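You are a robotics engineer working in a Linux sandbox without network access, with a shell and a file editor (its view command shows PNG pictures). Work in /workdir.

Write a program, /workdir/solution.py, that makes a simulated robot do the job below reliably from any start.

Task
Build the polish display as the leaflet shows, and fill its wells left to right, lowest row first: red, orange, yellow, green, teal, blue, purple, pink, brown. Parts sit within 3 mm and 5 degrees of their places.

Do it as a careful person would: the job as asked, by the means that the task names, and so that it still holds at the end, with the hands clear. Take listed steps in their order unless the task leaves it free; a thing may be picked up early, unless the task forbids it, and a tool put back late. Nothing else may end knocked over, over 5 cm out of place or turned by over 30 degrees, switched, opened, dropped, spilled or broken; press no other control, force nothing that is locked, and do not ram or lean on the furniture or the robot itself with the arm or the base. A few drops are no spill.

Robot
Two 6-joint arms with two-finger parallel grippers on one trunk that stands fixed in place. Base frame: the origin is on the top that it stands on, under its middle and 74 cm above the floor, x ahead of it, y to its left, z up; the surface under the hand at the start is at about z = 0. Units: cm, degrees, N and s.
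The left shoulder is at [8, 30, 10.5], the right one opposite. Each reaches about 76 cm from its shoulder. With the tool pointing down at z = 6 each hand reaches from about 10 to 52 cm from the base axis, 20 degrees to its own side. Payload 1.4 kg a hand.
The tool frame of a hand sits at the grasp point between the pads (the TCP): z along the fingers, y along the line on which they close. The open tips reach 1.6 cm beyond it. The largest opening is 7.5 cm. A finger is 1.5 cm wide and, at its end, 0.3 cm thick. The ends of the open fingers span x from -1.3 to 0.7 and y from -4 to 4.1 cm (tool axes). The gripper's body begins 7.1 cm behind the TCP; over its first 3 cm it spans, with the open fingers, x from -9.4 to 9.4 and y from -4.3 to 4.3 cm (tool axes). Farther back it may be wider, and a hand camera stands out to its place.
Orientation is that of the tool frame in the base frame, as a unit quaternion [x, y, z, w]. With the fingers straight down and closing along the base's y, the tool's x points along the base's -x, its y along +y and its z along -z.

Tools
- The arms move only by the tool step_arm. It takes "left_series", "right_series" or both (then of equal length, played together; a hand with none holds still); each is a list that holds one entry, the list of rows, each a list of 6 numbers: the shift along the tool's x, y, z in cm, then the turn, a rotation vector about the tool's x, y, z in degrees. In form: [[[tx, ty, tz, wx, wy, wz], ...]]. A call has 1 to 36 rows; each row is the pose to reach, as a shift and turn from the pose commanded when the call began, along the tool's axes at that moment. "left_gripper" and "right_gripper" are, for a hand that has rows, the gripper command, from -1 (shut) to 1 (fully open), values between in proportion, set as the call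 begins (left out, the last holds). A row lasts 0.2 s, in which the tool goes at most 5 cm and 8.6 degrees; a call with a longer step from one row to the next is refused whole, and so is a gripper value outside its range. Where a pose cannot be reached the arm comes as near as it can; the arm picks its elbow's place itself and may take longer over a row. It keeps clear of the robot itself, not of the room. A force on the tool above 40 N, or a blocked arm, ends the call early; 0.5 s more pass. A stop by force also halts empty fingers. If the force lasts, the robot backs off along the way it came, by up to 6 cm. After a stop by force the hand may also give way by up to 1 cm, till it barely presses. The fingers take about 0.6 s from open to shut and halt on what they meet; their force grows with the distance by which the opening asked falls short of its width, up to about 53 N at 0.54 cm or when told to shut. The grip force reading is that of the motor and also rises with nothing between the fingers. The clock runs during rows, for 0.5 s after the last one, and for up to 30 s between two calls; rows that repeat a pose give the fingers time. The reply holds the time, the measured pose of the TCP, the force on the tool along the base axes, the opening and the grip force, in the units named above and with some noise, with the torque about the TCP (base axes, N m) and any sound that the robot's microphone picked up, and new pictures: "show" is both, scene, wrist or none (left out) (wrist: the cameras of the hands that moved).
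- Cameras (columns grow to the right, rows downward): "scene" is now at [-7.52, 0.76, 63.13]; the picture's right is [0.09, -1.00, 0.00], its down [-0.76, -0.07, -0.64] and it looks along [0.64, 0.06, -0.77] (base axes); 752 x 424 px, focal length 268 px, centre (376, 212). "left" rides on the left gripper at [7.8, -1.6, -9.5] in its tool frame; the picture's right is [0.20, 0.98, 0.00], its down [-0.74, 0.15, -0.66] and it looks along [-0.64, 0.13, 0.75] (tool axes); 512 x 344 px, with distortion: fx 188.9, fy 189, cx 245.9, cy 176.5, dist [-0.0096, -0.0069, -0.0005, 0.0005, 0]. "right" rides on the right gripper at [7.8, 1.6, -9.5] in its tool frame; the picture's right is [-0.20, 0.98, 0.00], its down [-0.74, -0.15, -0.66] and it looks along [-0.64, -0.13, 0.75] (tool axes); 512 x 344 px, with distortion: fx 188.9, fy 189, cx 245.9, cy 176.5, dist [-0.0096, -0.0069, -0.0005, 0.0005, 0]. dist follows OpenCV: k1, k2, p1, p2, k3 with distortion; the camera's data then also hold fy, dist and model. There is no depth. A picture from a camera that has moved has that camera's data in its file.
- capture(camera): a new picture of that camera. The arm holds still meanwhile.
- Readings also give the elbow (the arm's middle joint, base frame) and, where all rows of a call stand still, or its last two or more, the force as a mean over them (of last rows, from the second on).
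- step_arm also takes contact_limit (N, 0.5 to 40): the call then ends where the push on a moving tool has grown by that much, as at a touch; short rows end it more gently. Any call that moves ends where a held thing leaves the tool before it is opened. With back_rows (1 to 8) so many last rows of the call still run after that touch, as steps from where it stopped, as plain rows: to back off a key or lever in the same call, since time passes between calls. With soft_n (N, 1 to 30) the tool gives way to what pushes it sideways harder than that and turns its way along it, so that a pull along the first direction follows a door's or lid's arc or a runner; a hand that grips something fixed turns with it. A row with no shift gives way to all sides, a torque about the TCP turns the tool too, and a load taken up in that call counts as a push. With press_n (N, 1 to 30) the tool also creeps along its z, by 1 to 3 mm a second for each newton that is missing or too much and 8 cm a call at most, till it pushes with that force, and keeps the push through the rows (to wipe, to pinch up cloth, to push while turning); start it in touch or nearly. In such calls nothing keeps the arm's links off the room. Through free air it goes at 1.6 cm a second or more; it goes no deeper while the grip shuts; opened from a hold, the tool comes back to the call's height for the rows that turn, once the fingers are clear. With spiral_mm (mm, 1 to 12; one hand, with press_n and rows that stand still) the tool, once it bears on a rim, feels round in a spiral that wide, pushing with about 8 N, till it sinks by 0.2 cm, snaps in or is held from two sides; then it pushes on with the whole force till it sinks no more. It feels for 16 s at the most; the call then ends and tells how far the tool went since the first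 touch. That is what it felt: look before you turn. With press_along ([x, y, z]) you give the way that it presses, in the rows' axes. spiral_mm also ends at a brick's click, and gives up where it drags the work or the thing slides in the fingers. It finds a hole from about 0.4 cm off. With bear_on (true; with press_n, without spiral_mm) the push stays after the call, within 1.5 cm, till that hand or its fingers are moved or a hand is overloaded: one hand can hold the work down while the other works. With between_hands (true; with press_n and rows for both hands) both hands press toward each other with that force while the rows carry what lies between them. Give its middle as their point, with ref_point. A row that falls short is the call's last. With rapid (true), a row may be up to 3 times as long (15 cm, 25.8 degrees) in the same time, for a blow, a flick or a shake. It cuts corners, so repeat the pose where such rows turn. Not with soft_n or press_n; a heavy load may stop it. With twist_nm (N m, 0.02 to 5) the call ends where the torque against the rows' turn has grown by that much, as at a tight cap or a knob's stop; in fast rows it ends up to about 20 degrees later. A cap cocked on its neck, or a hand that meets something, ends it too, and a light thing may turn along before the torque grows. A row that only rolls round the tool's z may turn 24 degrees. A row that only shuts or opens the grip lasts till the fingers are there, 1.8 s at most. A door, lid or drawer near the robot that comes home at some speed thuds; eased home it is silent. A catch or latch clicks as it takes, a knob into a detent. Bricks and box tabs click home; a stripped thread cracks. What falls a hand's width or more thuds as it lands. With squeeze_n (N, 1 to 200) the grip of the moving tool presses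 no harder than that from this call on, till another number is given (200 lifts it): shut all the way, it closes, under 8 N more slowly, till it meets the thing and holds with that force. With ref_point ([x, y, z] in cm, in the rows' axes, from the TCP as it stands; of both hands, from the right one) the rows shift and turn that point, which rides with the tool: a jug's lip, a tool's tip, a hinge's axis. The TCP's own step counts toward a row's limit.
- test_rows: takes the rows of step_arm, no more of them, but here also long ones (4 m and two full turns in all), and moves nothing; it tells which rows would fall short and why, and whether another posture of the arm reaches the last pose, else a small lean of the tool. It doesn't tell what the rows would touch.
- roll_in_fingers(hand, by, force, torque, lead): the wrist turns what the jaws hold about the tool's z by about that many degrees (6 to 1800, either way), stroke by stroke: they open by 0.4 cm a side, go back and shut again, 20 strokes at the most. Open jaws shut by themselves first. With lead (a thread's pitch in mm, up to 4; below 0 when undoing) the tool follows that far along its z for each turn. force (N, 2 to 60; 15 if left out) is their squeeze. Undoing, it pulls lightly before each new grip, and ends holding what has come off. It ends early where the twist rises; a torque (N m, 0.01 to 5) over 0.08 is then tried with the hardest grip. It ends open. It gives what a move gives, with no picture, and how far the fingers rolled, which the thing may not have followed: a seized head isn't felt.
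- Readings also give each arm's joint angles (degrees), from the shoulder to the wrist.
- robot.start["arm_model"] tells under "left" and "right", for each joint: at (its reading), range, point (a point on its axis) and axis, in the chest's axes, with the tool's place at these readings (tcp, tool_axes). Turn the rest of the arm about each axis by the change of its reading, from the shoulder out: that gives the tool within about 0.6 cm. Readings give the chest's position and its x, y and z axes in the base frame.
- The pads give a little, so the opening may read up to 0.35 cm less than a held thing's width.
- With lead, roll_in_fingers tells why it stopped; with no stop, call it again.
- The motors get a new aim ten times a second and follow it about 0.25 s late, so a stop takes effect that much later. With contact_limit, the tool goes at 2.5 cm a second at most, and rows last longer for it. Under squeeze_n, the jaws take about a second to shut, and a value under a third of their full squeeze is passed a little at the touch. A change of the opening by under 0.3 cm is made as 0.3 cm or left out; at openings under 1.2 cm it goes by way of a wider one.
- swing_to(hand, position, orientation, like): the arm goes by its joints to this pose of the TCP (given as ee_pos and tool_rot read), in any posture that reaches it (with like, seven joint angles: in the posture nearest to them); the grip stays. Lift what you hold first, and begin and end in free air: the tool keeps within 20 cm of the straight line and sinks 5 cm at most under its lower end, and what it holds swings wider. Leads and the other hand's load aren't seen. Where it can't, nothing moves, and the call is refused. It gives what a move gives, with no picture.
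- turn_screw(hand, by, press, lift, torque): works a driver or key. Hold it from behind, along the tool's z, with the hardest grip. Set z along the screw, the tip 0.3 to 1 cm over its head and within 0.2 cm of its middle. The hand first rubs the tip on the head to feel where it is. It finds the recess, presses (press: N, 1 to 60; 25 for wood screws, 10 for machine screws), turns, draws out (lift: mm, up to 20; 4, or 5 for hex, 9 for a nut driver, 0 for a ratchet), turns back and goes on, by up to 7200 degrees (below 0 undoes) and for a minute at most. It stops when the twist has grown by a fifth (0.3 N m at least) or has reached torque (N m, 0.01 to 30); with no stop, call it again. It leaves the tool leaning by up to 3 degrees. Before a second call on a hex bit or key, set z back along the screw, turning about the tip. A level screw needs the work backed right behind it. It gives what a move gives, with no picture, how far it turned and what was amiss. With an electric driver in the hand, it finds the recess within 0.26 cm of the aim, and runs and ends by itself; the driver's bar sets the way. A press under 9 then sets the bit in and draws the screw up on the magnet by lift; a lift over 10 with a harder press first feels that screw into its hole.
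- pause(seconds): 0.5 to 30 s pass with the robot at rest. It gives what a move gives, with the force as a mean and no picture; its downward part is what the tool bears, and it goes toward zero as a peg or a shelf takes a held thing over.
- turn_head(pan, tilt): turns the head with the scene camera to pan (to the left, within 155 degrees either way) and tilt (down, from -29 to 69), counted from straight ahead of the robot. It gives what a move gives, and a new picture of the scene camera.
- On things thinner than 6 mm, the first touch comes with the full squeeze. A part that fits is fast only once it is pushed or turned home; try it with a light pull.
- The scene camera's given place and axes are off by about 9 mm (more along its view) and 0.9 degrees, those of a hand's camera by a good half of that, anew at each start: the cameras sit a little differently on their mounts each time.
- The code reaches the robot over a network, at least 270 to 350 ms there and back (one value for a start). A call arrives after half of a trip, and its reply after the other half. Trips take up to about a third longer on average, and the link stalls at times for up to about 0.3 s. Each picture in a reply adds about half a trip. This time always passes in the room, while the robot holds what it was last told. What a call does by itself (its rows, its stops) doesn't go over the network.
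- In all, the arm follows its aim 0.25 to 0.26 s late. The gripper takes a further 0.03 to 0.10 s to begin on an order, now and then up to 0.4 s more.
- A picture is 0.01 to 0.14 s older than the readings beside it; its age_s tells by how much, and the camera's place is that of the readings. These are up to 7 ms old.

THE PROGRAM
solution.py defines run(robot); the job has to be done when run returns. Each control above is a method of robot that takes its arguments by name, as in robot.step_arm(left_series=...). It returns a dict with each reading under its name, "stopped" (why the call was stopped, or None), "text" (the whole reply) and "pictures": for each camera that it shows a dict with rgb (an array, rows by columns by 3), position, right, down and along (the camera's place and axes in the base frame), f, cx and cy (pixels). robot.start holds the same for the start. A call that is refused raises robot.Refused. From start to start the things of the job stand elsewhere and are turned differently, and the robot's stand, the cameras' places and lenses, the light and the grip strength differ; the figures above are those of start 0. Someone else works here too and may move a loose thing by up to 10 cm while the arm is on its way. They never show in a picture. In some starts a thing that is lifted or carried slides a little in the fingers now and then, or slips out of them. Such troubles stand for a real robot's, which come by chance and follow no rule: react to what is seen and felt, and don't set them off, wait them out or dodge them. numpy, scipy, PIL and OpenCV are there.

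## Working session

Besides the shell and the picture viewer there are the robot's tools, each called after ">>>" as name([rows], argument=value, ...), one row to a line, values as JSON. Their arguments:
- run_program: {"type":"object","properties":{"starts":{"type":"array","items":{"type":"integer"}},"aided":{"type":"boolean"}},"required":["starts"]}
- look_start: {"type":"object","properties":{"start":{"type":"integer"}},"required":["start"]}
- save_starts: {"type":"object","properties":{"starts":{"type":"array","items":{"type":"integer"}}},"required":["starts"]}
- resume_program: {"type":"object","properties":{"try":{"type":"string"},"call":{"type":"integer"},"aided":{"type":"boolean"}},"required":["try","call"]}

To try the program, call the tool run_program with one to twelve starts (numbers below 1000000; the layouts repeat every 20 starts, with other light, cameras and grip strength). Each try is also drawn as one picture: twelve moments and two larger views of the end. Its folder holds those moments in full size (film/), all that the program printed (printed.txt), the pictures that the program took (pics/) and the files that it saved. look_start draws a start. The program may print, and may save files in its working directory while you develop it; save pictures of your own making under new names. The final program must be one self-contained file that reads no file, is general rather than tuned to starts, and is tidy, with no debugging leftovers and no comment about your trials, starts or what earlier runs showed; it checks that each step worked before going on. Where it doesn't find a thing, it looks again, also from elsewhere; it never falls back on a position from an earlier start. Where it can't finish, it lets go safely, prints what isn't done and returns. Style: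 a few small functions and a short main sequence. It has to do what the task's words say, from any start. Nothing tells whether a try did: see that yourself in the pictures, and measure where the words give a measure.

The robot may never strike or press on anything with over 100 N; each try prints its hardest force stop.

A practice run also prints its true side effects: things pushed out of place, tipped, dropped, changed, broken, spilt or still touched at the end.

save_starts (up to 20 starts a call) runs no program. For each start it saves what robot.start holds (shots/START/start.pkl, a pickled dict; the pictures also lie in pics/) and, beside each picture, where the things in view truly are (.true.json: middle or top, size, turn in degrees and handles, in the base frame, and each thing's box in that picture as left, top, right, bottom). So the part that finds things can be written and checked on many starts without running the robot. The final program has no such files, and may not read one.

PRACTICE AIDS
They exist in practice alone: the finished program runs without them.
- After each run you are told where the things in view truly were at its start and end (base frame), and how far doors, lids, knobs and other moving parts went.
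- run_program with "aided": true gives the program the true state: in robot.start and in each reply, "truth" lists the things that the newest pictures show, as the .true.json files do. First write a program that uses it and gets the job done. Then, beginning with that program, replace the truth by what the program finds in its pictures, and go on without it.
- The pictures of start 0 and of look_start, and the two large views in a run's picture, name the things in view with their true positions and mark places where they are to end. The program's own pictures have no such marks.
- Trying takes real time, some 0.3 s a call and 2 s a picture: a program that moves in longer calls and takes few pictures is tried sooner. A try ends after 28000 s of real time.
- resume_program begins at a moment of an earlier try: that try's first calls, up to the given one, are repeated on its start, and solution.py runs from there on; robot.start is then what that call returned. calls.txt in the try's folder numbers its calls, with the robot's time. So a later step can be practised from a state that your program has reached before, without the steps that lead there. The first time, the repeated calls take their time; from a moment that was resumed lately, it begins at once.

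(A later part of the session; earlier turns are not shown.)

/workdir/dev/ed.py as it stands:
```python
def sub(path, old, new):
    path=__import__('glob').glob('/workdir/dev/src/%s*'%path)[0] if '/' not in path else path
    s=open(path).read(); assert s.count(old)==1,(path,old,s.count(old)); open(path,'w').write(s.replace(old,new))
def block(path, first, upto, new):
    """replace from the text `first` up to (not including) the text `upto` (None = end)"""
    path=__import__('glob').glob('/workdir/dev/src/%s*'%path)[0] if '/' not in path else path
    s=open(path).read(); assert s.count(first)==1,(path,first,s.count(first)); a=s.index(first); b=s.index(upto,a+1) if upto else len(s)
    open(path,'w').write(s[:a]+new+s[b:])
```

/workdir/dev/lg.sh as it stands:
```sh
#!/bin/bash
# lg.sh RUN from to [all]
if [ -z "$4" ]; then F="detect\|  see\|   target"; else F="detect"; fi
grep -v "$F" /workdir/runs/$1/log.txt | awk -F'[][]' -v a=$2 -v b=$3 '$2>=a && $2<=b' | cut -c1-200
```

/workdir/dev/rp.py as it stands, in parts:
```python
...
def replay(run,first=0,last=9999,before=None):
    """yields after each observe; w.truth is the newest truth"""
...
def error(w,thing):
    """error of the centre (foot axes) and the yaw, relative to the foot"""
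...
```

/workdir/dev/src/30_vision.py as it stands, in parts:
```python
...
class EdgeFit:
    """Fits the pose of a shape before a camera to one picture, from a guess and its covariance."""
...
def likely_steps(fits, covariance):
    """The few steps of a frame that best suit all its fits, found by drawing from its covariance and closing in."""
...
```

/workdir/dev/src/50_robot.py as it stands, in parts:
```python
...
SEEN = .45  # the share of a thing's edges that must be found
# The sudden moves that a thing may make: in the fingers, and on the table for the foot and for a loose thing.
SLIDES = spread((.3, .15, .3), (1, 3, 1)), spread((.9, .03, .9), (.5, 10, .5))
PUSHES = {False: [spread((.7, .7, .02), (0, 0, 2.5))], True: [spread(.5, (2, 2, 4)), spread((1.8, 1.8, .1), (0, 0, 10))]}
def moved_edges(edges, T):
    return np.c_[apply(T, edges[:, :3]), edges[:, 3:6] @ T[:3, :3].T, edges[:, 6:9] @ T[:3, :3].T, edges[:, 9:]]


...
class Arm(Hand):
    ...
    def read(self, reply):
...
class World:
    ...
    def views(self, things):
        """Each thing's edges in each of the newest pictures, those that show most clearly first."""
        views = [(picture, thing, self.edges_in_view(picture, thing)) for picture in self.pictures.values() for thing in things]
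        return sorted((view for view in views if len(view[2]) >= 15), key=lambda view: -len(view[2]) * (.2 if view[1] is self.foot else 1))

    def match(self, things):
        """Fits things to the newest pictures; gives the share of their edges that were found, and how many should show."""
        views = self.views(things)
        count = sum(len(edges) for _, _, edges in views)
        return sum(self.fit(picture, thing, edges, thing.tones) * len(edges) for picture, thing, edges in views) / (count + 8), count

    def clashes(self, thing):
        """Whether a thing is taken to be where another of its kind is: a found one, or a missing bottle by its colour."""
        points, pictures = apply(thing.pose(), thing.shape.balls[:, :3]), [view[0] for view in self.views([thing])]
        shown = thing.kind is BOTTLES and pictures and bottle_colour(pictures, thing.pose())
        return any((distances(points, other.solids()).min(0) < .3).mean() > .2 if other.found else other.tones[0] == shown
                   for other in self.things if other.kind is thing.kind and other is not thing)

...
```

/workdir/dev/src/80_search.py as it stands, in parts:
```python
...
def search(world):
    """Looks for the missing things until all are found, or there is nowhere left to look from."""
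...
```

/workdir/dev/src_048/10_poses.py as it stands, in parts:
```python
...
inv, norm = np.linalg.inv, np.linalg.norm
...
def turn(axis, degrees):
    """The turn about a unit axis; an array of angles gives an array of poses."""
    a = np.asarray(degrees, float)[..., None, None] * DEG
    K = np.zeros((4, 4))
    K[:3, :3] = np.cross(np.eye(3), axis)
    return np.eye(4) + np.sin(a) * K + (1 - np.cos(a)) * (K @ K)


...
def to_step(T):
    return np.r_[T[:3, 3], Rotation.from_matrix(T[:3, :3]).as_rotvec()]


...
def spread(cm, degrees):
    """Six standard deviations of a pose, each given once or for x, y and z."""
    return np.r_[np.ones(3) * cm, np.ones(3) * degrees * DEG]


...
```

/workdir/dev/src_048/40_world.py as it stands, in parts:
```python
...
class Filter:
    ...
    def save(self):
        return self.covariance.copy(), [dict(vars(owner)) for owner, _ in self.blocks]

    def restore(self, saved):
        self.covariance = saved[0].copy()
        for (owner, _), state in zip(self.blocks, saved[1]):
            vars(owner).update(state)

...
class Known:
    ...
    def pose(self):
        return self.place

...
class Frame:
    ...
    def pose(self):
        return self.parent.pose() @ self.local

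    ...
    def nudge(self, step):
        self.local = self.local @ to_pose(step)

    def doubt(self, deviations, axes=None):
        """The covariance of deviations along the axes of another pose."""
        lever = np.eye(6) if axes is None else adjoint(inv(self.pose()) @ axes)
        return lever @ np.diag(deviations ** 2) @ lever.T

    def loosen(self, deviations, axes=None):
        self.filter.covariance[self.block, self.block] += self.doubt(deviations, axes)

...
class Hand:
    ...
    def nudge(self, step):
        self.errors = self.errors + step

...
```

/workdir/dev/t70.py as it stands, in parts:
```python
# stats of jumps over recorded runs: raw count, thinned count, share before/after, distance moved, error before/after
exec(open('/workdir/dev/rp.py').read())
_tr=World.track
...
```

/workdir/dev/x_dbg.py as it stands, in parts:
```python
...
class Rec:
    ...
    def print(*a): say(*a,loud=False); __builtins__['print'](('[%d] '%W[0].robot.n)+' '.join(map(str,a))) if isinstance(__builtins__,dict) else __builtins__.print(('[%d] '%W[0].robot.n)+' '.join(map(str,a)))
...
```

```bash
cd /workdir; dev/lg.sh 050_start66 345 400 all | cut -c1-200; dev/lg.sh 050_start66 445 472 all | cut -c1-200; cat dev/sh.py
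```

```text
[346]   see right purp 0.49 purp 0.47 purp 0.41 purp 0.67 purp 0.65 blue 0.67 blue 0.74 blue 0.78 blue 0.57 blue 0.55
[346]    target blue bottle [ 0.62 90.  ] T[38.8, -30.1, 4.0] y58 t0 d[-0.45  0.21 -0.03] t0
[348]   see right purp 0.38 purp 0.51 purp 0.40 purp 0.51 purp 0.50 blue 0.65 blue 0.71 blue 0.76 blue 0.75 blue 0.74
[348]    target blue bottle [ 0.6 90. ] T[38.8, -30.1, 4.0] y58 t0 d[-0.46  0.21 -0.03] t0
[350]   see right purp 0.34 purp 0.44 purp 0.33 purp 0.44 purp 0.38 blue 0.64 blue 0.70 blue 0.68 blue 0.55 blue 0.52
[350]    target blue bottle [ 0.58 89.  ] T[38.8, -30.1, 4.0] y58 t0 d[-0.46  0.2  -0.03] t0
[352]   see right purp 0.33 purp 0.45 purp 0.46 purp 0.44 purp 0.45 blue 0.59 blue 0.65 blue 0.62 blue 0.55 blue 0.58
[352]    target blue bottle [ 0.55 89.  ] T[38.8, -30.1, 4.0] y58 t0 d[-0.46  0.2  -0.03] t0
[353]   -> close_in w 2.50 err [-0.01  0.13 -0.01 -0.03 -0.09  0.15] T[38.9, -30.0, 4.0] y58 t0 d[-0.56  0.1  -0.03] t0 9s
[354] insert right blue bottle
[361]   see left shel 0.82 shel 0.86 side 0.95 shel 0.90 rail 0.99 side 0.88 foot 0.48 blue 0.20 blue 0.53 blue 0.49 blue 0.52 blue 0.61
[361]   see right side 0.79 shel 0.65 shel 0.65 shel 0.76 rail 0.94 foot 0.87 blue 0.35 blue 0.41 blue 0.38 blue 0.42 blue 0.43
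[361]    target blue bottle [  0.27 111.  ] T[31.1, 4.3, 14.0] y-177 t39 d[-0.35  0.75  1.37] t9
[363]   see left shel 0.64 shel 0.85 side 0.95 shel 0.86 rail 1.00 side 0.88 foot 0.48 blue 0.39 blue 0.53 blue 0.51 blue 0.50 blue 0.58
[363]   see right side 0.72 shel 0.65 shel 0.74 shel 0.73 rail 0.97 foot 0.85 blue 0.38 blue 0.43 blue 0.41 blue 0.39 blue 0.42
[363]    target blue bottle [  0.36 111.  ] T[31.1, 4.2, 12.3] y-177 t39 d[-0.41  0.76  1.42] t10
[365]   see left shel 0.67 shel 0.86 side 0.94 shel 0.86 rail 1.00 side 0.88 foot 0.48 blue 0.13 blue 0.14 blue 0.00 blue 0.38 blue 0.51
[365]   see right side 0.75 shel 0.67 shel 0.74 shel 0.76 rail 0.96 foot 0.88 blue 0.39 blue 0.47 blue 0.46 blue 0.56 blue 0.39
[365]    target blue bottle [  0.27 111.  ] T[31.1, 4.2, 12.4] y-177 t39 d[-0.38  0.8   1.41] t9
[366] STOP stopped in row 19 (right hand): the force on the tool changed by as much as was asked; the
[367]   see left shel 0.85 shel 0.70 side 0.94 shel 0.82 rail 0.99 side 0.91 foot 0.49 blue 0.14 blue 0.41 blue 0.39 blue 0.60 blue 0.56
[367]   see right side 0.58 shel 0.58 shel 0.58 rail 0.94 shel 0.76 foot 0.84 blue 0.42 blue 0.40 blue 0.47 blue 0.42 blue 0.36
[367]    target blue bottle [  0.3 109. ] T[31.0, 4.5, 12.2] y-178 t39 d[-0.47  0.79  1.45] t8
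[367]   -> misfit [0.71 2.64 8.28] [ -0.46   0.63   2.39   2.44   8.86 -89.85] T[31.0, 4.5, 12.2] y-178 t39 d[-0.47  0.79  1.45] t8 0s
[369]   !! insert the blue bottle did not go in
[369] Trying again: the blue bottle did not go in.
[369] insert right blue bottle
[372]   see left shel 0.87 shel 0.86 side 0.95 shel 0.88 rail 1.00 side 0.83 foot 0.45 blue 0.49 blue 0.20 blue 0.27 blue 0.20 blue 0.58
[372]   see right side 0.75 shel 0.63 shel 0.71 shel 0.76 rail 0.96 foot 0.87 blue 0.42 blue 0.45 blue 0.48 blue 0.47 blue 0.42
[372]    target blue bottle [  0.42 112.  ] T[31.2, 4.2, 13.7] y-177 t39 d[-0.55  0.97  0.74] t9
[374]   see left shel 0.85 shel 0.83 side 0.94 shel 0.86 rail 1.00 side 0.88 foot 0.49 blue 0.52 blue 0.53 blue 0.50 blue 0.19 blue 0.16
[374]   see right side 0.79 shel 0.71 shel 0.65 shel 0.76 rail 0.97 foot 0.85 blue 0.33 blue 0.44 blue 0.43 blue 0.49 blue 0.47
[374]    target blue bottle [  0.39 125.  ] T[31.3, 4.0, 13.0] y-177 t40 d[-0.54  0.98  0.71] t9
[376]   see left shel 0.85 shel 0.83 side 0.95 shel 0.86 rail 1.00 side 0.89 foot 0.51 blue 0.57 blue 0.48 blue 0.41 blue 0.26 blue 0.52
[376]   see right side 0.79 shel 0.64 shel 0.71 shel 0.77 rail 0.98 foot 0.88 blue 0.29 blue 0.42 blue 0.44 blue 0.47 blue 0.45
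[376]    target blue bottle [  0.39 125.  ] T[31.3, 4.0, 13.1] y-177 t40 d[-0.51  1.    0.65] t9
[378]   see left shel 0.86 shel 0.85 side 0.94 shel 0.86 rail 1.00 side 0.89 foot 0.51 blue 0.38 blue 0.31 blue 0.55 blue 0.21 blue 0.14
[378]   see right side 0.76 shel 0.62 shel 0.74 shel 0.77 rail 0.98 foot 0.87 blue 0.28 blue 0.46 blue 0.37 blue 0.45 blue 0.48
[378]    target blue bottle [  0.31 125.  ] T[31.4, 4.1, 13.3] y-177 t40 d[-0.56  1.01  0.61] t10
[381]   see left shel 0.85 side 0.96 shel 0.76 shel 0.79 rail 1.00 side 0.86 foot 0.51 blue 0.36 blue 0.57 blue 0.53 blue 0.50 blue 0.58
[381]   see right side 0.76 rail 0.82 shel 0.67 shel 0.65 shel 0.76 foot 0.86 blue 0.37 blue 0.40 blue 0.41 blue 0.41 blue 0.39
[381]    target blue bottle [ 0.34 91.  ] T[31.4, 4.0, 11.4] y-179 t33 d[-0.62  1.05  0.53] t1
[381]   -> misfit [0.13 0.69 1.45] [  0.06   0.04   0.64   1.34   0.32 -90.76] T[31.4, 4.0, 11.4] y-179 t33 d[-0.62  1.05  0.53] t1 0s
[383]   !! insert the blue bottle did not go in
[383] Trying again: the blue bottle did not go in.
[383] insert right blue bottle
[386]   see left shel 0.84 side 0.93 shel 0.93 rail 1.00 side 0.88 foot 0.36 blue 0.30 blue 0.62 blue 0.22 blue 0.83 blue 0.80
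[386]   see right side 0.77 shel 0.66 shel 0.68 shel 0.89 rail 0.98 foot 0.93 blue 0.34 blue 0.43 blue 0.46 blue 0.44 blue 0.45
[386]    target blue bottle [  0.31 121.  ] T[31.4, 4.3, 14.9] y-177 t40 d[-0.55  0.94  0.63] t10
[388]   see left shel 0.79 side 0.94 shel 0.90 rail 1.00 side 0.88 foot 0.36 blue 0.41 blue 0.10 blue -0.00 blue -0.00 blue -0.00
[388]   see right side 0.79 shel 0.66 shel 0.70 shel 0.81 rail 0.97 foot 0.92 blue 0.44 blue 0.46 blue 0.46 blue 0.51 blue 0.54
[388]    target blue bottle [  0.4 121. ] T[31.3, 4.1, 13.1] y-177 t40 d[-0.49  1.01  0.62] t10
[391]   see left shel 0.86 side 0.94 shel 0.84 rail 1.00 side 0.91 foot 0.49 blue 0.46 blue 0.47 blue 0.46 blue 0.38 blue 0.40
[391]   see right side 0.76 shel 0.58 shel 0.59 rail 0.87 shel 0.74 foot 0.79 blue 0.41 blue 0.45 blue 0.45 blue 0.46 blue 0.40
[391]    target blue bottle [ 0.39 92.  ] T[31.4, 4.0, 11.4] y-179 t33 d[-0.56  0.71  0.43] t0
[391]   -> misfit [0.47 0.55 0.5 ] [  0.07  -0.36   0.54   0.04  -0.07 -90.49] T[31.4, 4.0, 11.4] y-179 t33 d[-0.56  0.71  0.43] t0 0s
[394]   see left shel 0.87 shel 0.89 side 0.94 side 0.79 rail 0.99 foot 0.54 blue 0.24 blue 0.23 blue 0.34 blue 0.29 blue 0.27
[394]   see right side 0.79 shel 0.71 rail 0.87 shel 0.69 shel 0.69 side 1.00 foot 0.81 blue 0.42 blue 0.55 blue 0.58 blue 0.47 blue 0.47
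[394]    target blue bottle [  0.31 151.  ] T[31.4, 3.4, 10.5] y-178 t68 d[-0.65  1.67  0.79] t0
[394]   -> misfit [0.04 0.01 0.  ] [-0. -0.  0. -0.  0.  0.] T[31.4, 3.4, 10.5] y-178 t68 d[-0.65  1.67  0.79] t0 0s
[397]   see left shel 0.90 shel 0.88 shel 0.85 side 0.97 rail 0.90 side 0.85 foot 0.56 blue 0.30 blue 0.30 blue 0.33 blue 0.40 blue 0.35
[397]   see right side 0.81 shel 0.69 rail 0.86 shel 0.69 shel 0.67 side 1.00 foot 0.80 blue 0.37 blue 0.52 blue 0.51 blue 0.48 blue 0.51
[397]    target blue bottle [  0.32 135.  ] T[31.4, 3.4, 10.5] y-178 t68 d[-0.65  1.67  0.79] t0
[397]   -> misfit [0.06 0.   0.  ] [ 0. -0.  0. -0. -0. -0.] T[31.4, 3.4, 10.5] y-178 t68 d[-0.65  1.67  0.79] t0 0s
[400]   see left shel 0.94 shel 0.86 side 0.90 side 0.98 shel 0.86 rail 0.90 foot 0.57 blue 0.31 blue 0.41 blue 0.38 blue 0.51 blue 0.56
[400]   see right shel 0.93 side 0.87 side 0.86 shel 0.60 shel 1.00 rail 1.00 foot 0.94 blue 0.27 blue 0.23 blue 0.38 blue 0.39 blue 0.49
[400]    target blue bottle [  0.27 145.  ] T[31.4, 3.4, 10.5] y-178 t68 d[-0.65  1.67  0.79] t0
[400]   -> misfit [0.07 0.   0.  ] [ 0. -0.  0. -0. -0.  0.] T[31.4, 3.4, 10.5] y-178 t68 d[-0.65  1.67  0.79] t0 0s
[400]   !! confirm the blue bottle does not sit right
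[400]   !! insert the blue bottle does not sit right
[400] Trying again: the blue bottle does not sit right.
[400] search
[445]   see left shel 0.86 shel 0.86 side 0.95 side 0.95 shel 0.61 rail 0.61 foot 0.67 blue 0.82 blue 0.83 blue 0.82 blue 0.87 blue 0.80
[445]   see right shel 0.85 shel 0.77 side 0.93 side 0.94 shel 0.90 blue 0.84 blue 0.90 blue 0.87 blue 0.91 blue 0.92
[445]    target blue bottle [  0.78 126.  ] T[31.4, 4.9, 11.3] y-179 t0 d[-0.51  0.23 -0.04] t0
[445]   -> misfit [ 0.07 -0.01  0.1 ] [ 0.02  0.03 -0.02 -0.09  0.04 -0.  ] T[31.4, 4.9, 11.3] y-179 t0 d[-0.51  0.23 -0.04] t0 0s
[445]   -> confirm OK 1s
[445]   -> plan_pick left 2.6/45@(0.0,-0.8,3.2) 1s
[445] close_in left purple bottle 2.6/45@(0.0,-0.8,3.2)
[450]   see left pink 0.48 pink 0.58 pink 0.56 pink 0.57 pink 0.56 purp 0.81
[450]    target purple bottle [ 0.58 20.  ] T[30.6, -30.4, 4.0] y-89 t0 d[-0.18  0.22 -0.22] t2
[452]   see left pink 0.52 pink 0.53 pink 0.53 pink 0.48 pink 0.53
[452]    target purple bottle [0. 0.] T[30.6, -30.4, 4.0] y-89 t0 d[-0.16  0.24 -0.21] t2
[453] STOP stopped in row 4 (left hand): the force on the tool changed by as much as was asked; the c
[454]   see left pink 0.48 pink 0.43 pink 0.39 pink 0.40 pink 0.41
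[454]    target purple bottle [0. 0.] T[30.6, -30.4, 4.0] y-89 t0 d[-0.15  0.25 -0.19] t2
[455] STOP stopped in row 1 (left hand): the force on the tool changed by as much as was asked; the c
[456]   see left pink 0.49 pink 0.45 pink 0.47 pink 0.40 pink 0.41
[456]    target purple bottle [0. 0.] T[30.6, -30.4, 4.0] y-89 t0 d[-0.16  0.24 -0.19] t2
[457] STOP stopped in row 1 (left hand): the force on the tool changed by as much as was asked; the c
[458]   see left pink 0.38 pink 0.36 pink 0.40 pink 0.32 pink 0.35
[458]    target purple bottle [0. 0.] T[30.6, -30.4, 4.0] y-89 t0 d[-0.16  0.24 -0.19] t2
[461]   !! close_in the fingers missed the purple bottle
[461] Trying again: the fingers missed the purple bottle.
[461]   -> plan_pick right 2.6/45@(0.8,0.0,3.2) 1s
[461] close_in right purple bottle 2.6/45@(0.8,0.0,3.2)
[468]   see right side 0.97 rail 0.83 side 1.00 foot 0.79 pink 0.67 purp 0.59 purp 0.71 purp 0.68 purp 0.72 purp 0.70
[468]    target purple bottle [ 0.54 89.  ] T[30.5, -30.4, 4.0] y-89 t0 d[-0.23  0.38 -0.13] t0
[470]   see right side 0.94 side 0.92 rail 0.97 pink 0.62 purp 0.43 purp 0.73 purp 0.73 purp 0.74 purp 0.75
[470]    target purple bottle [ 0.68 88.  ] T[30.5, -30.4, 4.0] y-89 t0 d[ 0.37  0.66 -0.01] t2
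[471]   !! close_in that grip no longer fits the purple bottle
[471] Trying again: that grip no longer fits the purple bottle.
[471]   -> plan_pick left c1.4/60@(0.0,-0.6,5.3) 1s
[471] close_in left purple bottle c1.4/60@(0.0,-0.6,5.3)
import sys,cv2,numpy as np,glob
# sh.py rundir cols scale prefix[:x0,y0,x1,y1] ...
run,cols,scale=glob.glob('/workdir/runs/'+sys.argv[1]+'*')[0],int(sys.argv[2]),float(sys.argv[3]); ims=[]
for a in sys.argv[4:]:
    pat,*crop=a.split(':')
    for f in sorted(glob.glob(run+'/'+pat+'*')):
        im=cv2.imread(f)
        if crop: x0,y0,x1,y1=map(int,crop[0].split(',')); im=im[y0:y1,x0:x1]
        ims.append(cv2.resize(im,None,fx=scale,fy=scale,interpolation=cv2.INTER_AREA if scale<1 else cv2.INTER_CUBIC))
h=max(i.shape[0] for i in ims); w=max(i.shape[1] for i in ims)
ims=[cv2.copyMakeBorder(i,0,h-i.shape[0],0,w-i.shape[1],0) for i in ims]
while len(ims)%cols: ims.append(ims[0]*0)
cv2.imwrite('/workdir/pics/a.png',np.vstack([np.hstack(ims[i:i+cols]) for i in range(0,len(ims),cols)]))
```

View /workdir/runs/050_start66/film.png

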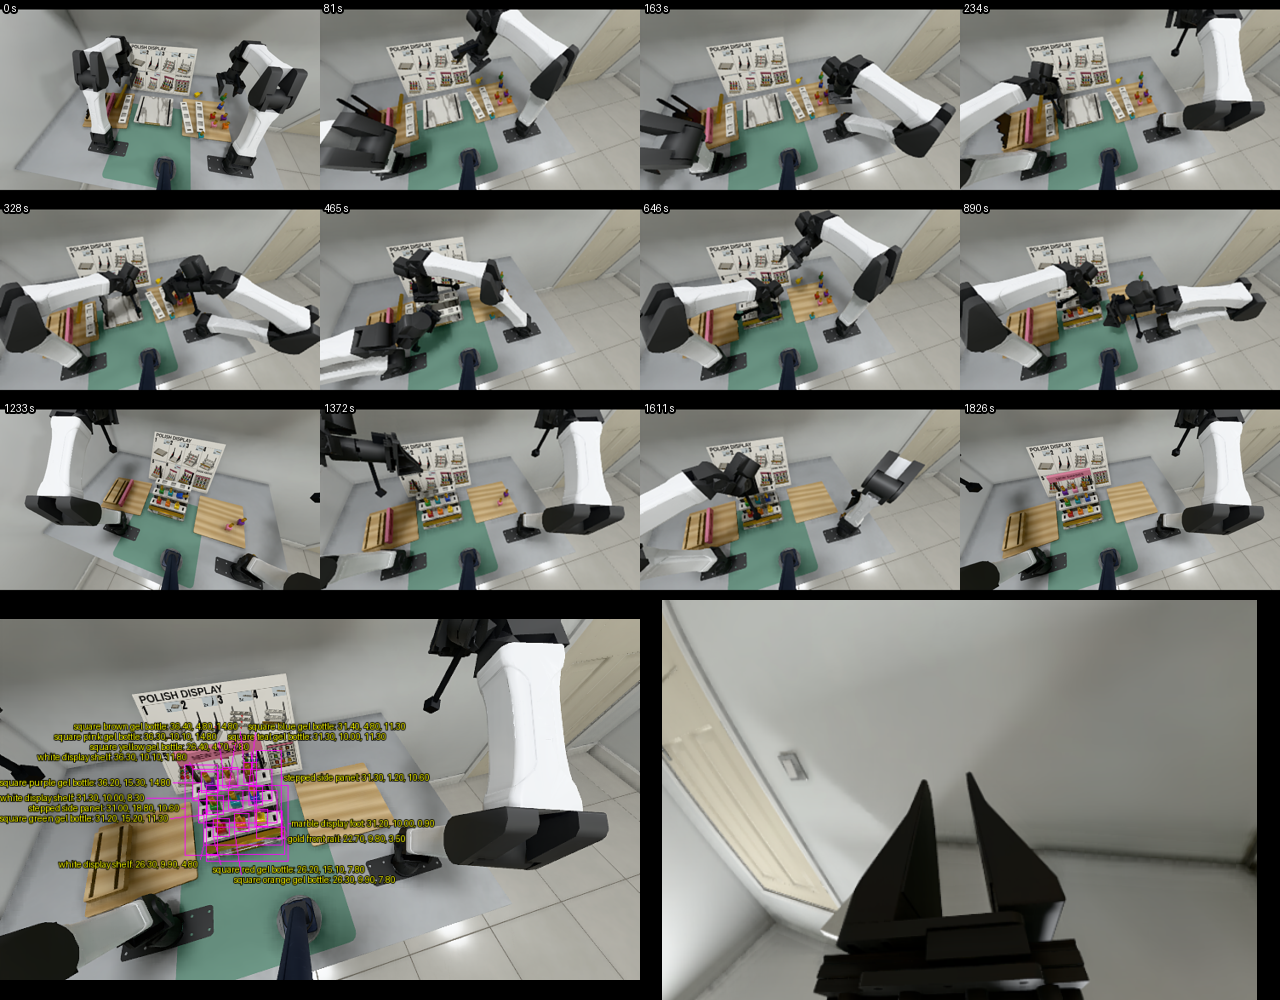

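```bash
cd /workdir; python3 dev/sh.py 050_start66 2 .6 d352_right d361_right d361_left d365_left; sed -n 352,368p runs/050_start66/calls.txt | cut -c1-200; dev/lg.sh 050_start66 336 346 all | cut -c1-200
```

```text
352 1095.2 s step_arm
353 1097.1 s step_arm
354 1098.9 s step_arm
355 1102.4 s step_arm
356 1107.0 s step_arm
357 1115.3 s step_arm
358 1118.3 s step_arm
359 1123.8 s step_arm
360 1127.7 s step_arm
361 1128.9 s step_arm
362 1130.9 s step_arm
363 1132.1 s step_arm
364 1133.9 s step_arm
365 1135.1 s step_arm
366 1140.5 s step_arm
367 1141.7 s step_arm
368 1145.2 s step_arm
[337]   see left shel 0.95 shel 0.72 shel 0.87 side 0.89 rail 0.67 side 0.55 foot 0.63 teal 0.50 teal 0.59 teal 0.62 teal 0.65 teal 0.66
[337]   see right shel 0.92 shel 0.92 side 0.80 rail 0.89 shel 0.71 side 0.83 foot 0.88 teal 0.90 teal 0.33 teal 0.28 teal 0.96 teal 0.96
[337]    target teal bottle [  0.6 112. ] T[31.2, 10.1, 13.9] y91 t6 d[-0.47  0.32  0.02] t9
[340]   see left shel 0.90 shel 0.66 shel 0.74 side 0.96 rail 0.88 side 0.68 foot 0.39 teal 0.81
[340]   see right shel 0.92 shel 0.87 side 0.80 rail 0.91 shel 0.75 side 0.66 foot 0.88 teal 0.85
[340]    target teal bottle [ 0.75 79.  ] T[31.1, 10.0, 11.3] y91 t2 d[-0.5   0.34  0.  ] t0
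[340]   -> misfit [0.04 0.01 0.68] [ -0.03   0.07   0.01  -0.11  -0.15 179.33] T[31.1, 10.0, 11.3] y91 t2 d[-0.5   0.34  0.  ] t0 0s
[343]   see left shel 0.90 shel 0.84 shel 0.65 side 0.93 rail 0.75 side 0.68 foot 0.29 teal 0.72 teal 0.80 teal 0.76 teal 0.71 teal 0.71
[343]   see right shel 0.93 shel 0.93 side 0.80 side 0.86 rail 0.90 shel 0.76 foot 0.94 teal 0.71 teal 0.80 teal 0.78 teal 0.75 teal 0.72
[343]    target teal bottle [  0.68 146.  ] T[31.2, 10.1, 11.3] y91 t0 d[-0.58  0.23 -0.02] t0
[343]   -> misfit [ 0.04 -0.01  0.18] [-0.01  0.05 -0.01 -0.18 -0.02 -0.02] T[31.2, 10.1, 11.3] y91 t0 d[-0.58  0.23 -0.02] t0 0s
[343]   -> confirm OK 2s
[343]   -> plan_pick right 2.6/15@(0.2,0.0,3.0) 2s
[343] close_in right blue bottle 2.6/15@(0.2,0.0,3.0)
[346]   see right purp 0.49 purp 0.47 purp 0.41 purp 0.67 purp 0.65 blue 0.67 blue 0.74 blue 0.78 blue 0.57 blue 0.55
[346]    target blue bottle [ 0.62 90.  ] T[38.8, -30.1, 4.0] y58 t0 d[-0.45  0.21 -0.03] t0
```

View /workdir/pics/a.png

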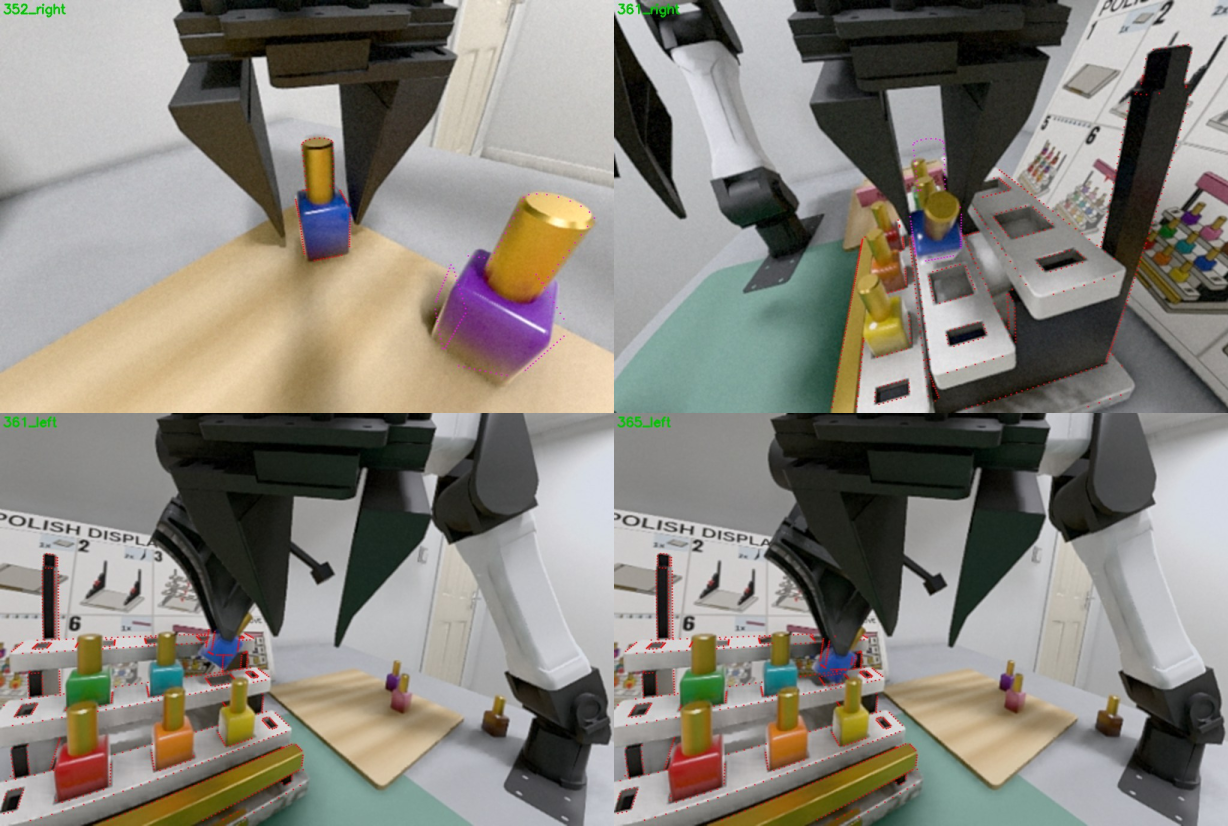

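```bash
cd /workdir; cat > dev/t71.py <<'E'
import re,glob,collections,numpy as np
D=collections.defaultdict(list)
for f in sorted(glob.glob('runs/0[45]*/log.txt')+glob.glob('runs/039*/log.txt')):
    cur=None
    for l in open(f):
        m=re.match(r'\[(\d+)\] insert (\w+) (.*)',l)
        if m: cur=[];name=m[3];n=m[1];continue
        if cur is not None:
            m=re.search(r'target .*?\[\s*(-?[\d.]+)\s+([\d.]+)\s*\]',l)
            if m: cur.append((float(m[1]),float(m[2])))
            if '-> misfit' in l:
                k='bottle' if 'bottle' in name else name
                D[k].append((cur[-2][0],max(c[0] for c in cur[:-1]),cur[-1][0],cur[-2][1],name,f[5:-8],n)); cur=None
for k,v in D.items():
    v.sort(); print(k,len(v),'last lineup pct',np.percentile([x[0] for x in v],[0,2,10,50]).round(2),'after',np.percentile([x[2] for x in v],[0,2,10,50]).round(2))
    for x in v[:9 if k=='bottle' else 3]: print('   ',x)
E
python3 dev/t71.py; cat dev/rp.py | head -60
```

```text
# offline replay of the estimator: exec this, then  for w,n,target,res in replay('026_start4'): ...
exec(open('/workdir/dev/lib.py').read()); exec(open('/workdir/dev/state.py').read())
class Dummy:
    def __init__(s,start): s.start=start
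_fit=World.fit
def _dfit(self,picture,frame,edges,tones,least=SEEN):
    share=_fit(self,picture,frame,edges,tones,least)
    if len(edges)>=15: picture.__dict__.setdefault('marks',[]).append((getattr(frame,'name','?'),share,frame,edges))
    return share
World.fit=_dfit
def overlay(p,name='',k=2,flip=True):
    im=cv2.resize((255*(np.clip(p.rgb[...,::-1],0,255)/255.)**.75).astype(np.uint8),None,fx=k,fy=k,interpolation=cv2.INTER_CUBIC)
    for _,share,frame,edges in {m[2]:m for m in getattr(p,'marks',[])}.values():
        b=p.project(apply(inv(p.camera.pose())@frame.pose(),edges[:,:3]))
        for q in b: cv2.circle(im,tuple(int(round(v*16)) for v in np.clip((q+.5)*k-.5,-9e3,9e3)),10,(0,0,255) if share>SEEN else (255,0,255),-1,cv2.LINE_AA,4)
    if flip: im=cv2.rotate(im,cv2.ROTATE_180)
    cv2.putText(im,name,(5,22),0,.7,(0,200,0),2); return im
def shares(w): return ' | '.join(getattr(k,'name','scene')[0]+': '+' '.join('%s %.2f'%(m[0][:4],m[1]) for m in getattr(p,'marks',[])) for k,p in w.pictures.items())
def load_run(run):
    d=glob.glob('/workdir/runs/'+run+'*')[0]
    f=open(d+'/rec.pkl','rb'); L=pickle.load(f)
    if isinstance(L,tuple):
        L=[L]
        try:
            while True: L.append(pickle.load(f))
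        except Exception: pass
    return L,pickle.load(open(d+'/events.pkl','rb'))
def replay(run,first=0,last=9999,before=None):
    """yields after each observe; w.truth is the newest truth"""
    L,EV=load_run(run); w=World(Dummy(L[0][2])); w.steps=list_steps(w); w.L=L; w.truth=[]
    at=max([i for i,e in enumerate(EV) if e[0]=='snap' and e[1]<=first] or [0])
    for e in EV[at:]:
        if e[1]>last: break
        if e[0]=='snap': set_state(w,e[2]); continue
        name,n,o,a,k,seats=e; o,a,k=dec(w,o),dec(w,a),dec(w,k)
        for t,s in zip(w.things,seats): t.seat=s
        if name=='take':
            w.take(L[n][2]); w.truth=L[n][2].get('truth') or w.truth; continue
        if name=='release' and not o.held: continue
        if name=='observe' and before: before(w,n,a)
        r=getattr(o,name)(*a,**k)
        if name=='observe': yield w,n,a[0] if a else None,r
    w.done=True; yield w,-1,None,None
def true_of(w,thing,truth=None):
    key={'side panel':'panel'}.get(thing.name,thing.name.split()[0]+(' gel' if thing.kind is BOTTLES else ''))
    return min((t for t in truth or w.truth if key in t['name']),key=lambda t:norm(thing.middle()-t['centre']),default=None)
def error(w,thing):
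    """error of the centre (foot axes) and the yaw, relative to the foot"""
    t=true_of(w,thing); f=true_of(w,w.foot) or true_of(w,w.foot,w.L[0][2]['truth'])
    if t is None or norm(thing.middle()-t['centre'])>4: return None
    F=shift(*f['centre'])@turn(Z,f['yaw']+90)@shift(z=-.9); E=inv(w.foot.pose())@thing.pose()
    d=apply(E,thing.shape.middle)-apply(inv(F),t['centre'])
    yaw=np.degrees(np.arctan2(-E[0,1],E[1,1]))-(t['yaw']-f['yaw'])
    return np.r_[d,(yaw+45)%90-45,np.degrees(np.arccos(np.clip(E[2,2],-1,1)))-t['tilt']]Traceback (most recent call last):
  File "/workdir/dev/t71.py", line 13, in <module>
    D[k].append((cur[-2][0],max(c[0] for c in cur[:-1]),cur[-1][0],cur[-2][1],name,f[5:-8],n)); cur=None
                 ~~~^^^^
IndexError: list index out of range
```

```bash
cd /workdir; sed -i "s/if '-> misfit' in l:/if '-> misfit' in l and len(cur)>1:/" dev/t71.py; python3 dev/t71.py
```

```text
side panel 56 last lineup pct [0.61 0.65 0.68 0.79] after [0.5  0.58 0.64 0.74]
    (0.61, 0.63, 0.72, 307.0, 'side panel', '048_start50', '58')
    (0.65, 0.65, 0.61, 274.0, 'side panel', '050_start86', '59')
    (0.65, 0.65, 0.65, 298.0, 'side panel', '039_start14', '51')
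shelf 80 last lineup pct [0.4  0.54 0.67 0.78] after [0.43 0.53 0.69 0.78]
    (0.4, 0.4, 0.46, 358.0, 'shelf', '042_start26', '119')
    (0.43, 0.43, 0.43, 305.0, 'shelf', '042_start37', '139')
    (0.62, 0.68, 0.72, 346.0, 'shelf', '050_start86', '142')
rail 21 last lineup pct [0.5  0.56 0.68 0.8 ] after [0.29 0.47 0.83 0.87]
    (0.5, 0.5, 0.29, 102.0, 'rail', '043_start37', '187')
    (0.66, 0.71, 0.83, 123.0, 'rail', '039_start13', '179')
    (0.68, 0.68, 0.83, 204.0, 'rail', '040_start23', '161')
bottle 201 last lineup pct [0.27 0.46 0.56 0.69] after [0.25 0.3  0.39 0.54]
    (0.27, 0.36, 0.3, 111.0, 'blue bottle', '050_start66', '354')
    (0.31, 0.42, 0.34, 125.0, 'blue bottle', '050_start66', '369')
    (0.32, 0.6, 0.5, 80.0, 'pink bottle', '039_start14', '380')
    (0.4, 0.4, 0.39, 121.0, 'blue bottle', '050_start66', '383')
    (0.46, 0.56, 0.47, 101.0, 'teal bottle', '040_start20', '282')
    (0.46, 0.6, 0.43, 130.0, 'brown bottle', '039_start13', '479')
    (0.48, 0.49, 0.29, 118.0, 'blue bottle', '050_start55', '314')
    (0.49, 0.6, 0.47, 139.0, 'purple bottle', '043_start35', '438')
    (0.5, 0.5, 0.46, 119.0, 'pink bottle', '040_start25', '426')
header 33 last lineup pct [0.75 0.76 0.77 0.84] after [0.69 0.72 0.75 0.81]
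    (0.75, 0.83, 0.81, 191.0, 'header', '039_start14', '441')
    (0.76, 0.77, 0.74, 232.0, 'header', '043_start30', '631')
    (0.76, 0.78, 0.75, 234.0, 'header', '043_start30', '648')
```

```bash
cd /workdir; cp -r dev/src dev/src_050; cat dev/ed.py; cat > dev/t72.py <<'E'
import sys,time
exec(open('/workdir/dev/rp.py').read())
run,a,b=sys.argv[1],int(sys.argv[2]),int(sys.argv[3])
_obs=World.observe
for w,n,t,r in replay(run,a,b):
    if t is not None and n>=a: print(n,t.name,np.round(r,2),error(w,t).round(2) if error(w,t) is not None else None, (to_step(t.parent.grip['pose']@t.local)/spread(1,1)).round(1) if t.parent in w.arms else '')
E
python3 - <<'E'
exec(open('/workdir/dev/ed.py').read())
sub('50',"SLIDES = spread((.3, .15, .3), (1, 3, 1)), spread((.9, .03, .9), (.5, 10, .5))","SLIDES = spread((.3, .15, .3), (1, 3, 1)), spread((.9, .03, .9), (.5, 10, .5)), spread((1.2, .03, 1.2), (.5, 25, .5))")
E
time python3 dev/t72.py 050_start66 340 366
```

```text
def sub(path, old, new):
    path=__import__('glob').glob('/workdir/dev/src/%s*'%path)[0] if '/' not in path else path
    s=open(path).read(); assert s.count(old)==1,(path,old,s.count(old)); open(path,'w').write(s.replace(old,new))
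def block(path, first, upto, new):
    """replace from the text `first` up to (not including) the text `upto` (None = end)"""
    path=__import__('glob').glob('/workdir/dev/src/%s*'%path)[0] if '/' not in path else path
    s=open(path).read(); assert s.count(first)==1,(path,first,s.count(first)); a=s.index(first); b=s.index(upto,a+1) if upto else len(s)
    open(path,'w').write(s[:a]+new+s[b:])
340 teal bottle [ 0.36 99.  ] [ 0.89  0.04  0.98 -0.8  22.46] [ 0.  -0.  -0.   0.   0.4  0. ]
343 teal bottle [  0.67 146.  ] [ 0.09 -0.04 -0.01 -0.02  0.17] 
346 blue bottle [ 0.6 90. ] [ 0.01 -0.11  0.07 -1.97  0.54] 
348 blue bottle [ 0.56 90.  ] [ 0.   -0.11  0.07 -1.78  0.56] 
350 blue bottle [ 0.57 89.  ] [-0.   -0.12  0.07 -1.57  0.59] 
352 blue bottle [ 0.56 89.  ] [ 0.   -0.12  0.08 -1.35  0.62] 
361 blue bottle [  0.28 111.  ] [  0.26   0.49   1.38  -1.02 -29.4 ] [ 0.   0.  -0.   0.  -0.1  0. ]
363 blue bottle [  0.33 112.  ] [  0.22   0.49   1.43  -1.   -29.39] [ 0.   0.  -0.   0.  -0.1  0. ]
365 blue bottle [  0.29 111.  ] [  0.25   0.53   1.42  -1.04 -29.52] [ 0.   0.  -0.   0.  -0.1  0. ]
real	0m30.967s
user	0m30.385s
sys	0m0.609s
```

```bash
cd /workdir; cp dev/src_050/50_robot.py dev/src/; python3 - <<'E'
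exec(open('/workdir/dev/ed.py').read())
block('50',"# The sudden moves that a thing may make","def moved_edges",'''# The sudden moves that a thing may make, each with a swing about y: in the fingers, and on the table for the foot and a loose thing.
SLIDES = [(spread((.3, .15, .3), (1, 3, 1)), 0)] + [(spread((.9, .03, .9), (.5, 10, .5)), swing) for swing in (0, 28, -28)]
PUSHES = {False: [(spread((.7, .7, .02), (0, 0, 2.5)), 0)], True: [(spread(.5, (2, 2, 4)), 0), (spread((1.8, 1.8, .1), (0, 0, 10)), 0)]}


''')
block('50',"        for jump in jumps:\n","        self.filter.restore(best)",'''        for jump, swing in jumps:
            if share >= (SEEN if swing else good) or count < 30:
                break
            self.filter.restore(before)
            thing.local = turn(Y, swing) @ thing.local
            swung = self.filter.save()
            fits = [EdgeFit(picture, moved_edges(edges, inv(thing.pose()) @ part.pose()), part.tones, inv(picture.camera.pose()) @ thing.pose(), None)
                    for picture, part, edges in self.views([thing, *riders])]
            for step in likely_steps(fits, thing.doubt(jump, axes))[:2] if fits else ():
                self.filter.restore(swung)
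                thing.loosen(np.minimum(jump, spread(.3, 3)), axes)
                thing.nudge(step)
                moved = self.match([thing, *riders])
                if moved[0] > needed and not self.clashes(thing):
                    (share, count), best, needed = moved, self.filter.save(), moved[0]
''')
E
time python3 dev/t72.py 050_start66 330 392
```

```text
331 teal bottle [  0.25 103.  ] [  0.54   0.16   1.16  -1.03 -10.14] [-0.  -0.  -0.   0.   0.4 -0. ]
333 teal bottle [  0.24 102.  ] [  0.58   0.18   1.14  -0.93 -10.04] [-0.  -0.  -0.   0.   0.4 -0. ]
335 teal bottle [  0.25 102.  ] [  0.57   0.19   1.07  -0.85 -10.02] [-0.  -0.  -0.   0.   0.4 -0. ]
337 teal bottle [  0.69 109.  ] [ 0.09  0.04 -0.01  0.04  1.33] [-1.1 -0.  -0.9 -0.6 27.2  0.2]
340 teal bottle [  0.7 101. ] [ 0.13  0.06  0.05 -0.61 -0.29] [-1.1 -0.1 -0.9 -1.  26.4  0.4]
343 teal bottle [  0.67 146.  ] [ 0.09 -0.04 -0.01 -0.02  0.17] 
346 blue bottle [ 0.62 90.  ] [ 0.01 -0.1   0.05 -1.9   0.65] 
348 blue bottle [ 0.6 90. ] [ 0.01 -0.1   0.05 -1.71  0.68] 
350 blue bottle [ 0.59 89.  ] [ 0.   -0.11  0.06 -1.42  0.74] 
352 blue bottle [ 0.5 89. ] [ 0.   -0.11  0.06 -1.23  0.76] 
361 blue bottle [  0.31 113.  ] [  0.26   0.5    1.37  -1.02 -29.3 ] [-0.  0. -0.  0.  0.  0.]
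363 blue bottle [  0.3 112. ] [  0.22   0.51   1.42  -1.   -29.29] [-0.  0. -0.  0.  0.  0.]
365 blue bottle [ 0.67 97.  ] [ 0.1  -0.01  0.   -0.81  0.37] [-1.  -0.  -0.9 -0.3 32.1  0.1]
367 blue bottle [  0.66 129.  ] [ 0.07 -0.03  0.03 -0.17  0.45] [-1.  -0.  -0.9 -0.9 31.9  0.2]
372 blue bottle [  0.64 124.  ] [ 0.04 -0.08  0.07 -0.81 -0.15] [-0.9  0.  -0.9 -0.1 31.6  0.3]
374 blue bottle [  0.62 125.  ] [ 0.05 -0.06  0.06 -0.92 -0.32] [-0.9  0.  -0.9 -0.1 31.6  0.3]
376 blue bottle [  0.6 126. ] [ 0.08 -0.02  0.04 -0.96 -0.29] [-0.9  0.  -0.9 -0.2 31.6  0.3]
378 blue bottle [  0.68 126.  ] [ 0.03 -0.02  0.   -0.83 -0.11] [-0.9  0.  -0.9 -0.2 31.5  0.3]
381 blue bottle [ 0.61 90.  ] [ 0.08 -0.01 -0.01 -0.02  0.77] [-1.   0.  -0.9 -0.1 31.9  0.6]
386 blue bottle [  0.7 118. ] [ 0.04 -0.05  0.04 -0.83  0.58] [-1.   0.  -0.9  0.1 32.1  0.2]
388 blue bottle [  0.67 131.  ] [ 0.11  0.01  0.04 -0.69  0.03] [-1.   0.  -0.9 -0.  31.9  0.2]
391 blue bottle [  0.66 106.  ] [ 0.13  0.05 -0.08  0.09  0.94] [-1.   0.  -0.9 -0.1 32.2  0.6]
real	0m34.536s
user	0m34.277s
sys	0m0.538s
```

```bash
cd /workdir; cat > dev/t73.py <<'E'
import sys,time
exec(open('/workdir/dev/rp.py').read())
run,a,b=sys.argv[1],int(sys.argv[2]),int(sys.argv[3]); ON=[0]
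_m=World.match
def m(self,things):
    t=things[0]; l0=t.local.copy(); r=_m(self,things)
    if ON[0] and t.parent in self.arms: print('     ',np.round(r,2),(to_step(l0@t.parent.grip['pose'])/spread(1,1)).round(1)[[0,2,4]],(to_step(t.local@t.parent.grip['pose'])/spread(1,1)).round(1)[[0,2,4]])
    return r
World.match=m
def before(w,n,a_): ON[0]=n in map(int,sys.argv[4:])
for w,n,t,r in replay(run,a,b,before):
    if t is not None and n>=a: print(n,t.name,np.round(r,2),error(w,t).round(2) if error(w,t) is not None else None)
E
python3 dev/t73.py 050_start66 330 365 331 337 361 363 365
```

```text
      [  0.25 103.  ] [ 0.   0.  -0.4] [ 0.   0.  -0.4]
      [ 0.35 89.  ] [-0.3 -0.1 -4.8] [-0.3 -0.1 -4.8]
      [ 0.28 88.  ] [-0.3 -0.1 -5.3] [-0.4 -0.  -7.2]
      [ 0.4 89. ] [-0.1 -0.5 -7.9] [-0.1 -0.5 -9.6]
      [ 0.36 88.  ] [-0.1 -0.5 -9. ] [ -0.1  -0.5 -10.1]
      [  0.32 105.  ] [-1.3  1.3 37.6] [-1.5  1.2 40.4]
      [  0.28 105.  ] [-1.3  1.2 36.9] [-1.5  1.2 40.1]
      [  0.49 105.  ] [  0.4   1.5 -40.1] [  1.2   1.2 -33.1]
      [  0.42 107.  ] [  0.5   1.5 -41. ] [  0.8   2.  -40.6]
331 teal bottle [  0.25 103.  ] [  0.54   0.16   1.16  -1.03 -10.14]
333 teal bottle [  0.24 102.  ] [  0.58   0.18   1.14  -0.93 -10.04]
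335 teal bottle [  0.25 102.  ] [  0.57   0.19   1.07  -0.85 -10.02]
      [  0.36 104.  ] [ 0.   0.  -0.4] [ 0.   0.  -0.6]
      [  0.38 107.  ] [ 0.2  0.9 -4.7] [ 0.4  1.1 -5.5]
      [  0.32 105.  ] [ 0.2  0.7 -4.9] [ 0.2  0.7 -4.9]
      [  0.69 109.  ] [  0.8   1.  -32.9] [  1.    1.1 -27.2]
      [  0.63 107.  ] [  0.7   1.  -33.9] [  1.1   1.1 -27.9]
337 teal bottle [  0.69 109.  ] [ 0.09  0.04 -0.01  0.04  1.33]
340 teal bottle [  0.7 101. ] [ 0.13  0.06  0.05 -0.61 -0.29]
343 teal bottle [  0.67 146.  ] [ 0.09 -0.04 -0.01 -0.02  0.17]
346 blue bottle [ 0.62 90.  ] [ 0.01 -0.1   0.05 -1.9   0.65]
348 blue bottle [ 0.6 90. ] [ 0.01 -0.1   0.05 -1.71  0.68]
350 blue bottle [ 0.59 89.  ] [ 0.   -0.11  0.06 -1.42  0.74]
352 blue bottle [ 0.5 89. ] [ 0.   -0.11  0.06 -1.23  0.76]
      [  0.31 113.  ] [-0.  0. -0.] [-0.  0. -0.]
      [  0.43 123.  ] [ 0.   0.9 -4.8] [ 0.2  0.8 -4.4]
      [  0.41 122.  ] [ 0.   0.8 -5.1] [ 0.2  0.8 -4.8]
      [  0.42 121.  ] [  0.1   0.8 -10. ] [ 0.3  0.9 -9.4]
      [  0.41 123.  ] [  0.    0.8 -10.2] [ 0.3  0.9 -9.1]
      [  0.34 124.  ] [-1.   0.8 30.7] [-1.   0.8 30.7]
      [  0.34 125.  ] [-1.   0.8 31.3] [-1.   0.8 31.3]
      [ 0.56 99.  ] [  0.8   1.  -37.1] [  0.5   1.1 -39.3]
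      [ 0.52 99.  ] [  0.8   1.  -37.1] [  0.6   1.  -39.3]
361 blue bottle [  0.31 113.  ] [  0.26   0.5    1.37  -1.02 -29.3 ]
      [  0.3 112. ] [-0.  0. -0.] [-0.  0. -0.]
      [  0.3 108. ] [-0.2  0.1 -3.6] [-0.4  0.2 -3.4]
      [  0.38 110.  ] [-0.1 -0.  -3.4] [-0.1 -0.  -3.4]
      [  0.44 109.  ] [-0.3  0.2 -1.1] [-0.1  0.8 -0.1]
      [  0.44 108.  ] [-0.1 -0.  -4.4] [ 0.   0.7 -3.7]
      [  0.39 111.  ] [-1.4  1.4 35.5] [-1.4  1.2 36. ]
      [  0.38 116.  ] [-1.4  1.3 33.8] [-1.4  1.2 35.4]
      [ 0.53 99.  ] [  0.7   1.1 -36.9] [  0.8   1.2 -34.7]
      [ 0.57 97.  ] [  0.8   1.  -37.5] [  0.8   1.2 -33.9]
363 blue bottle [  0.3 112. ] [  0.22   0.51   1.42  -1.   -29.29]
      [  0.29 112.  ] [-0.  0. -0.] [-0.  0. -0.]
      [  0.42 110.  ] [-0.1  0.1 -6.3] [ 0.   0.7 -5.3]
      [  0.45 110.  ] [-0.1  0.  -4.3] [ 0.   0.7 -3.6]
      [  0.37 119.  ] [-0.7  0.9 14.1] [-0.6  1.1 13.6]
      [  0.36 116.  ] [-0.7  1.1 13.8] [-0.7  1.1 13.8]
      [  0.34 114.  ] [-1.4  1.5 40.3] [-1.5  1.3 40.1]
      [  0.38 114.  ] [-1.5  1.4 39. ] [-1.5  1.3 39.6]
      [ 0.64 97.  ] [  0.8   1.  -39.5] [  0.9   1.2 -32.4]
      [ 0.67 97.  ] [  0.8   1.1 -37.9] [  0.9   1.2 -32.1]
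365 blue bottle [ 0.67 97.  ] [ 0.1  -0.01  0.   -0.81  0.37]
```

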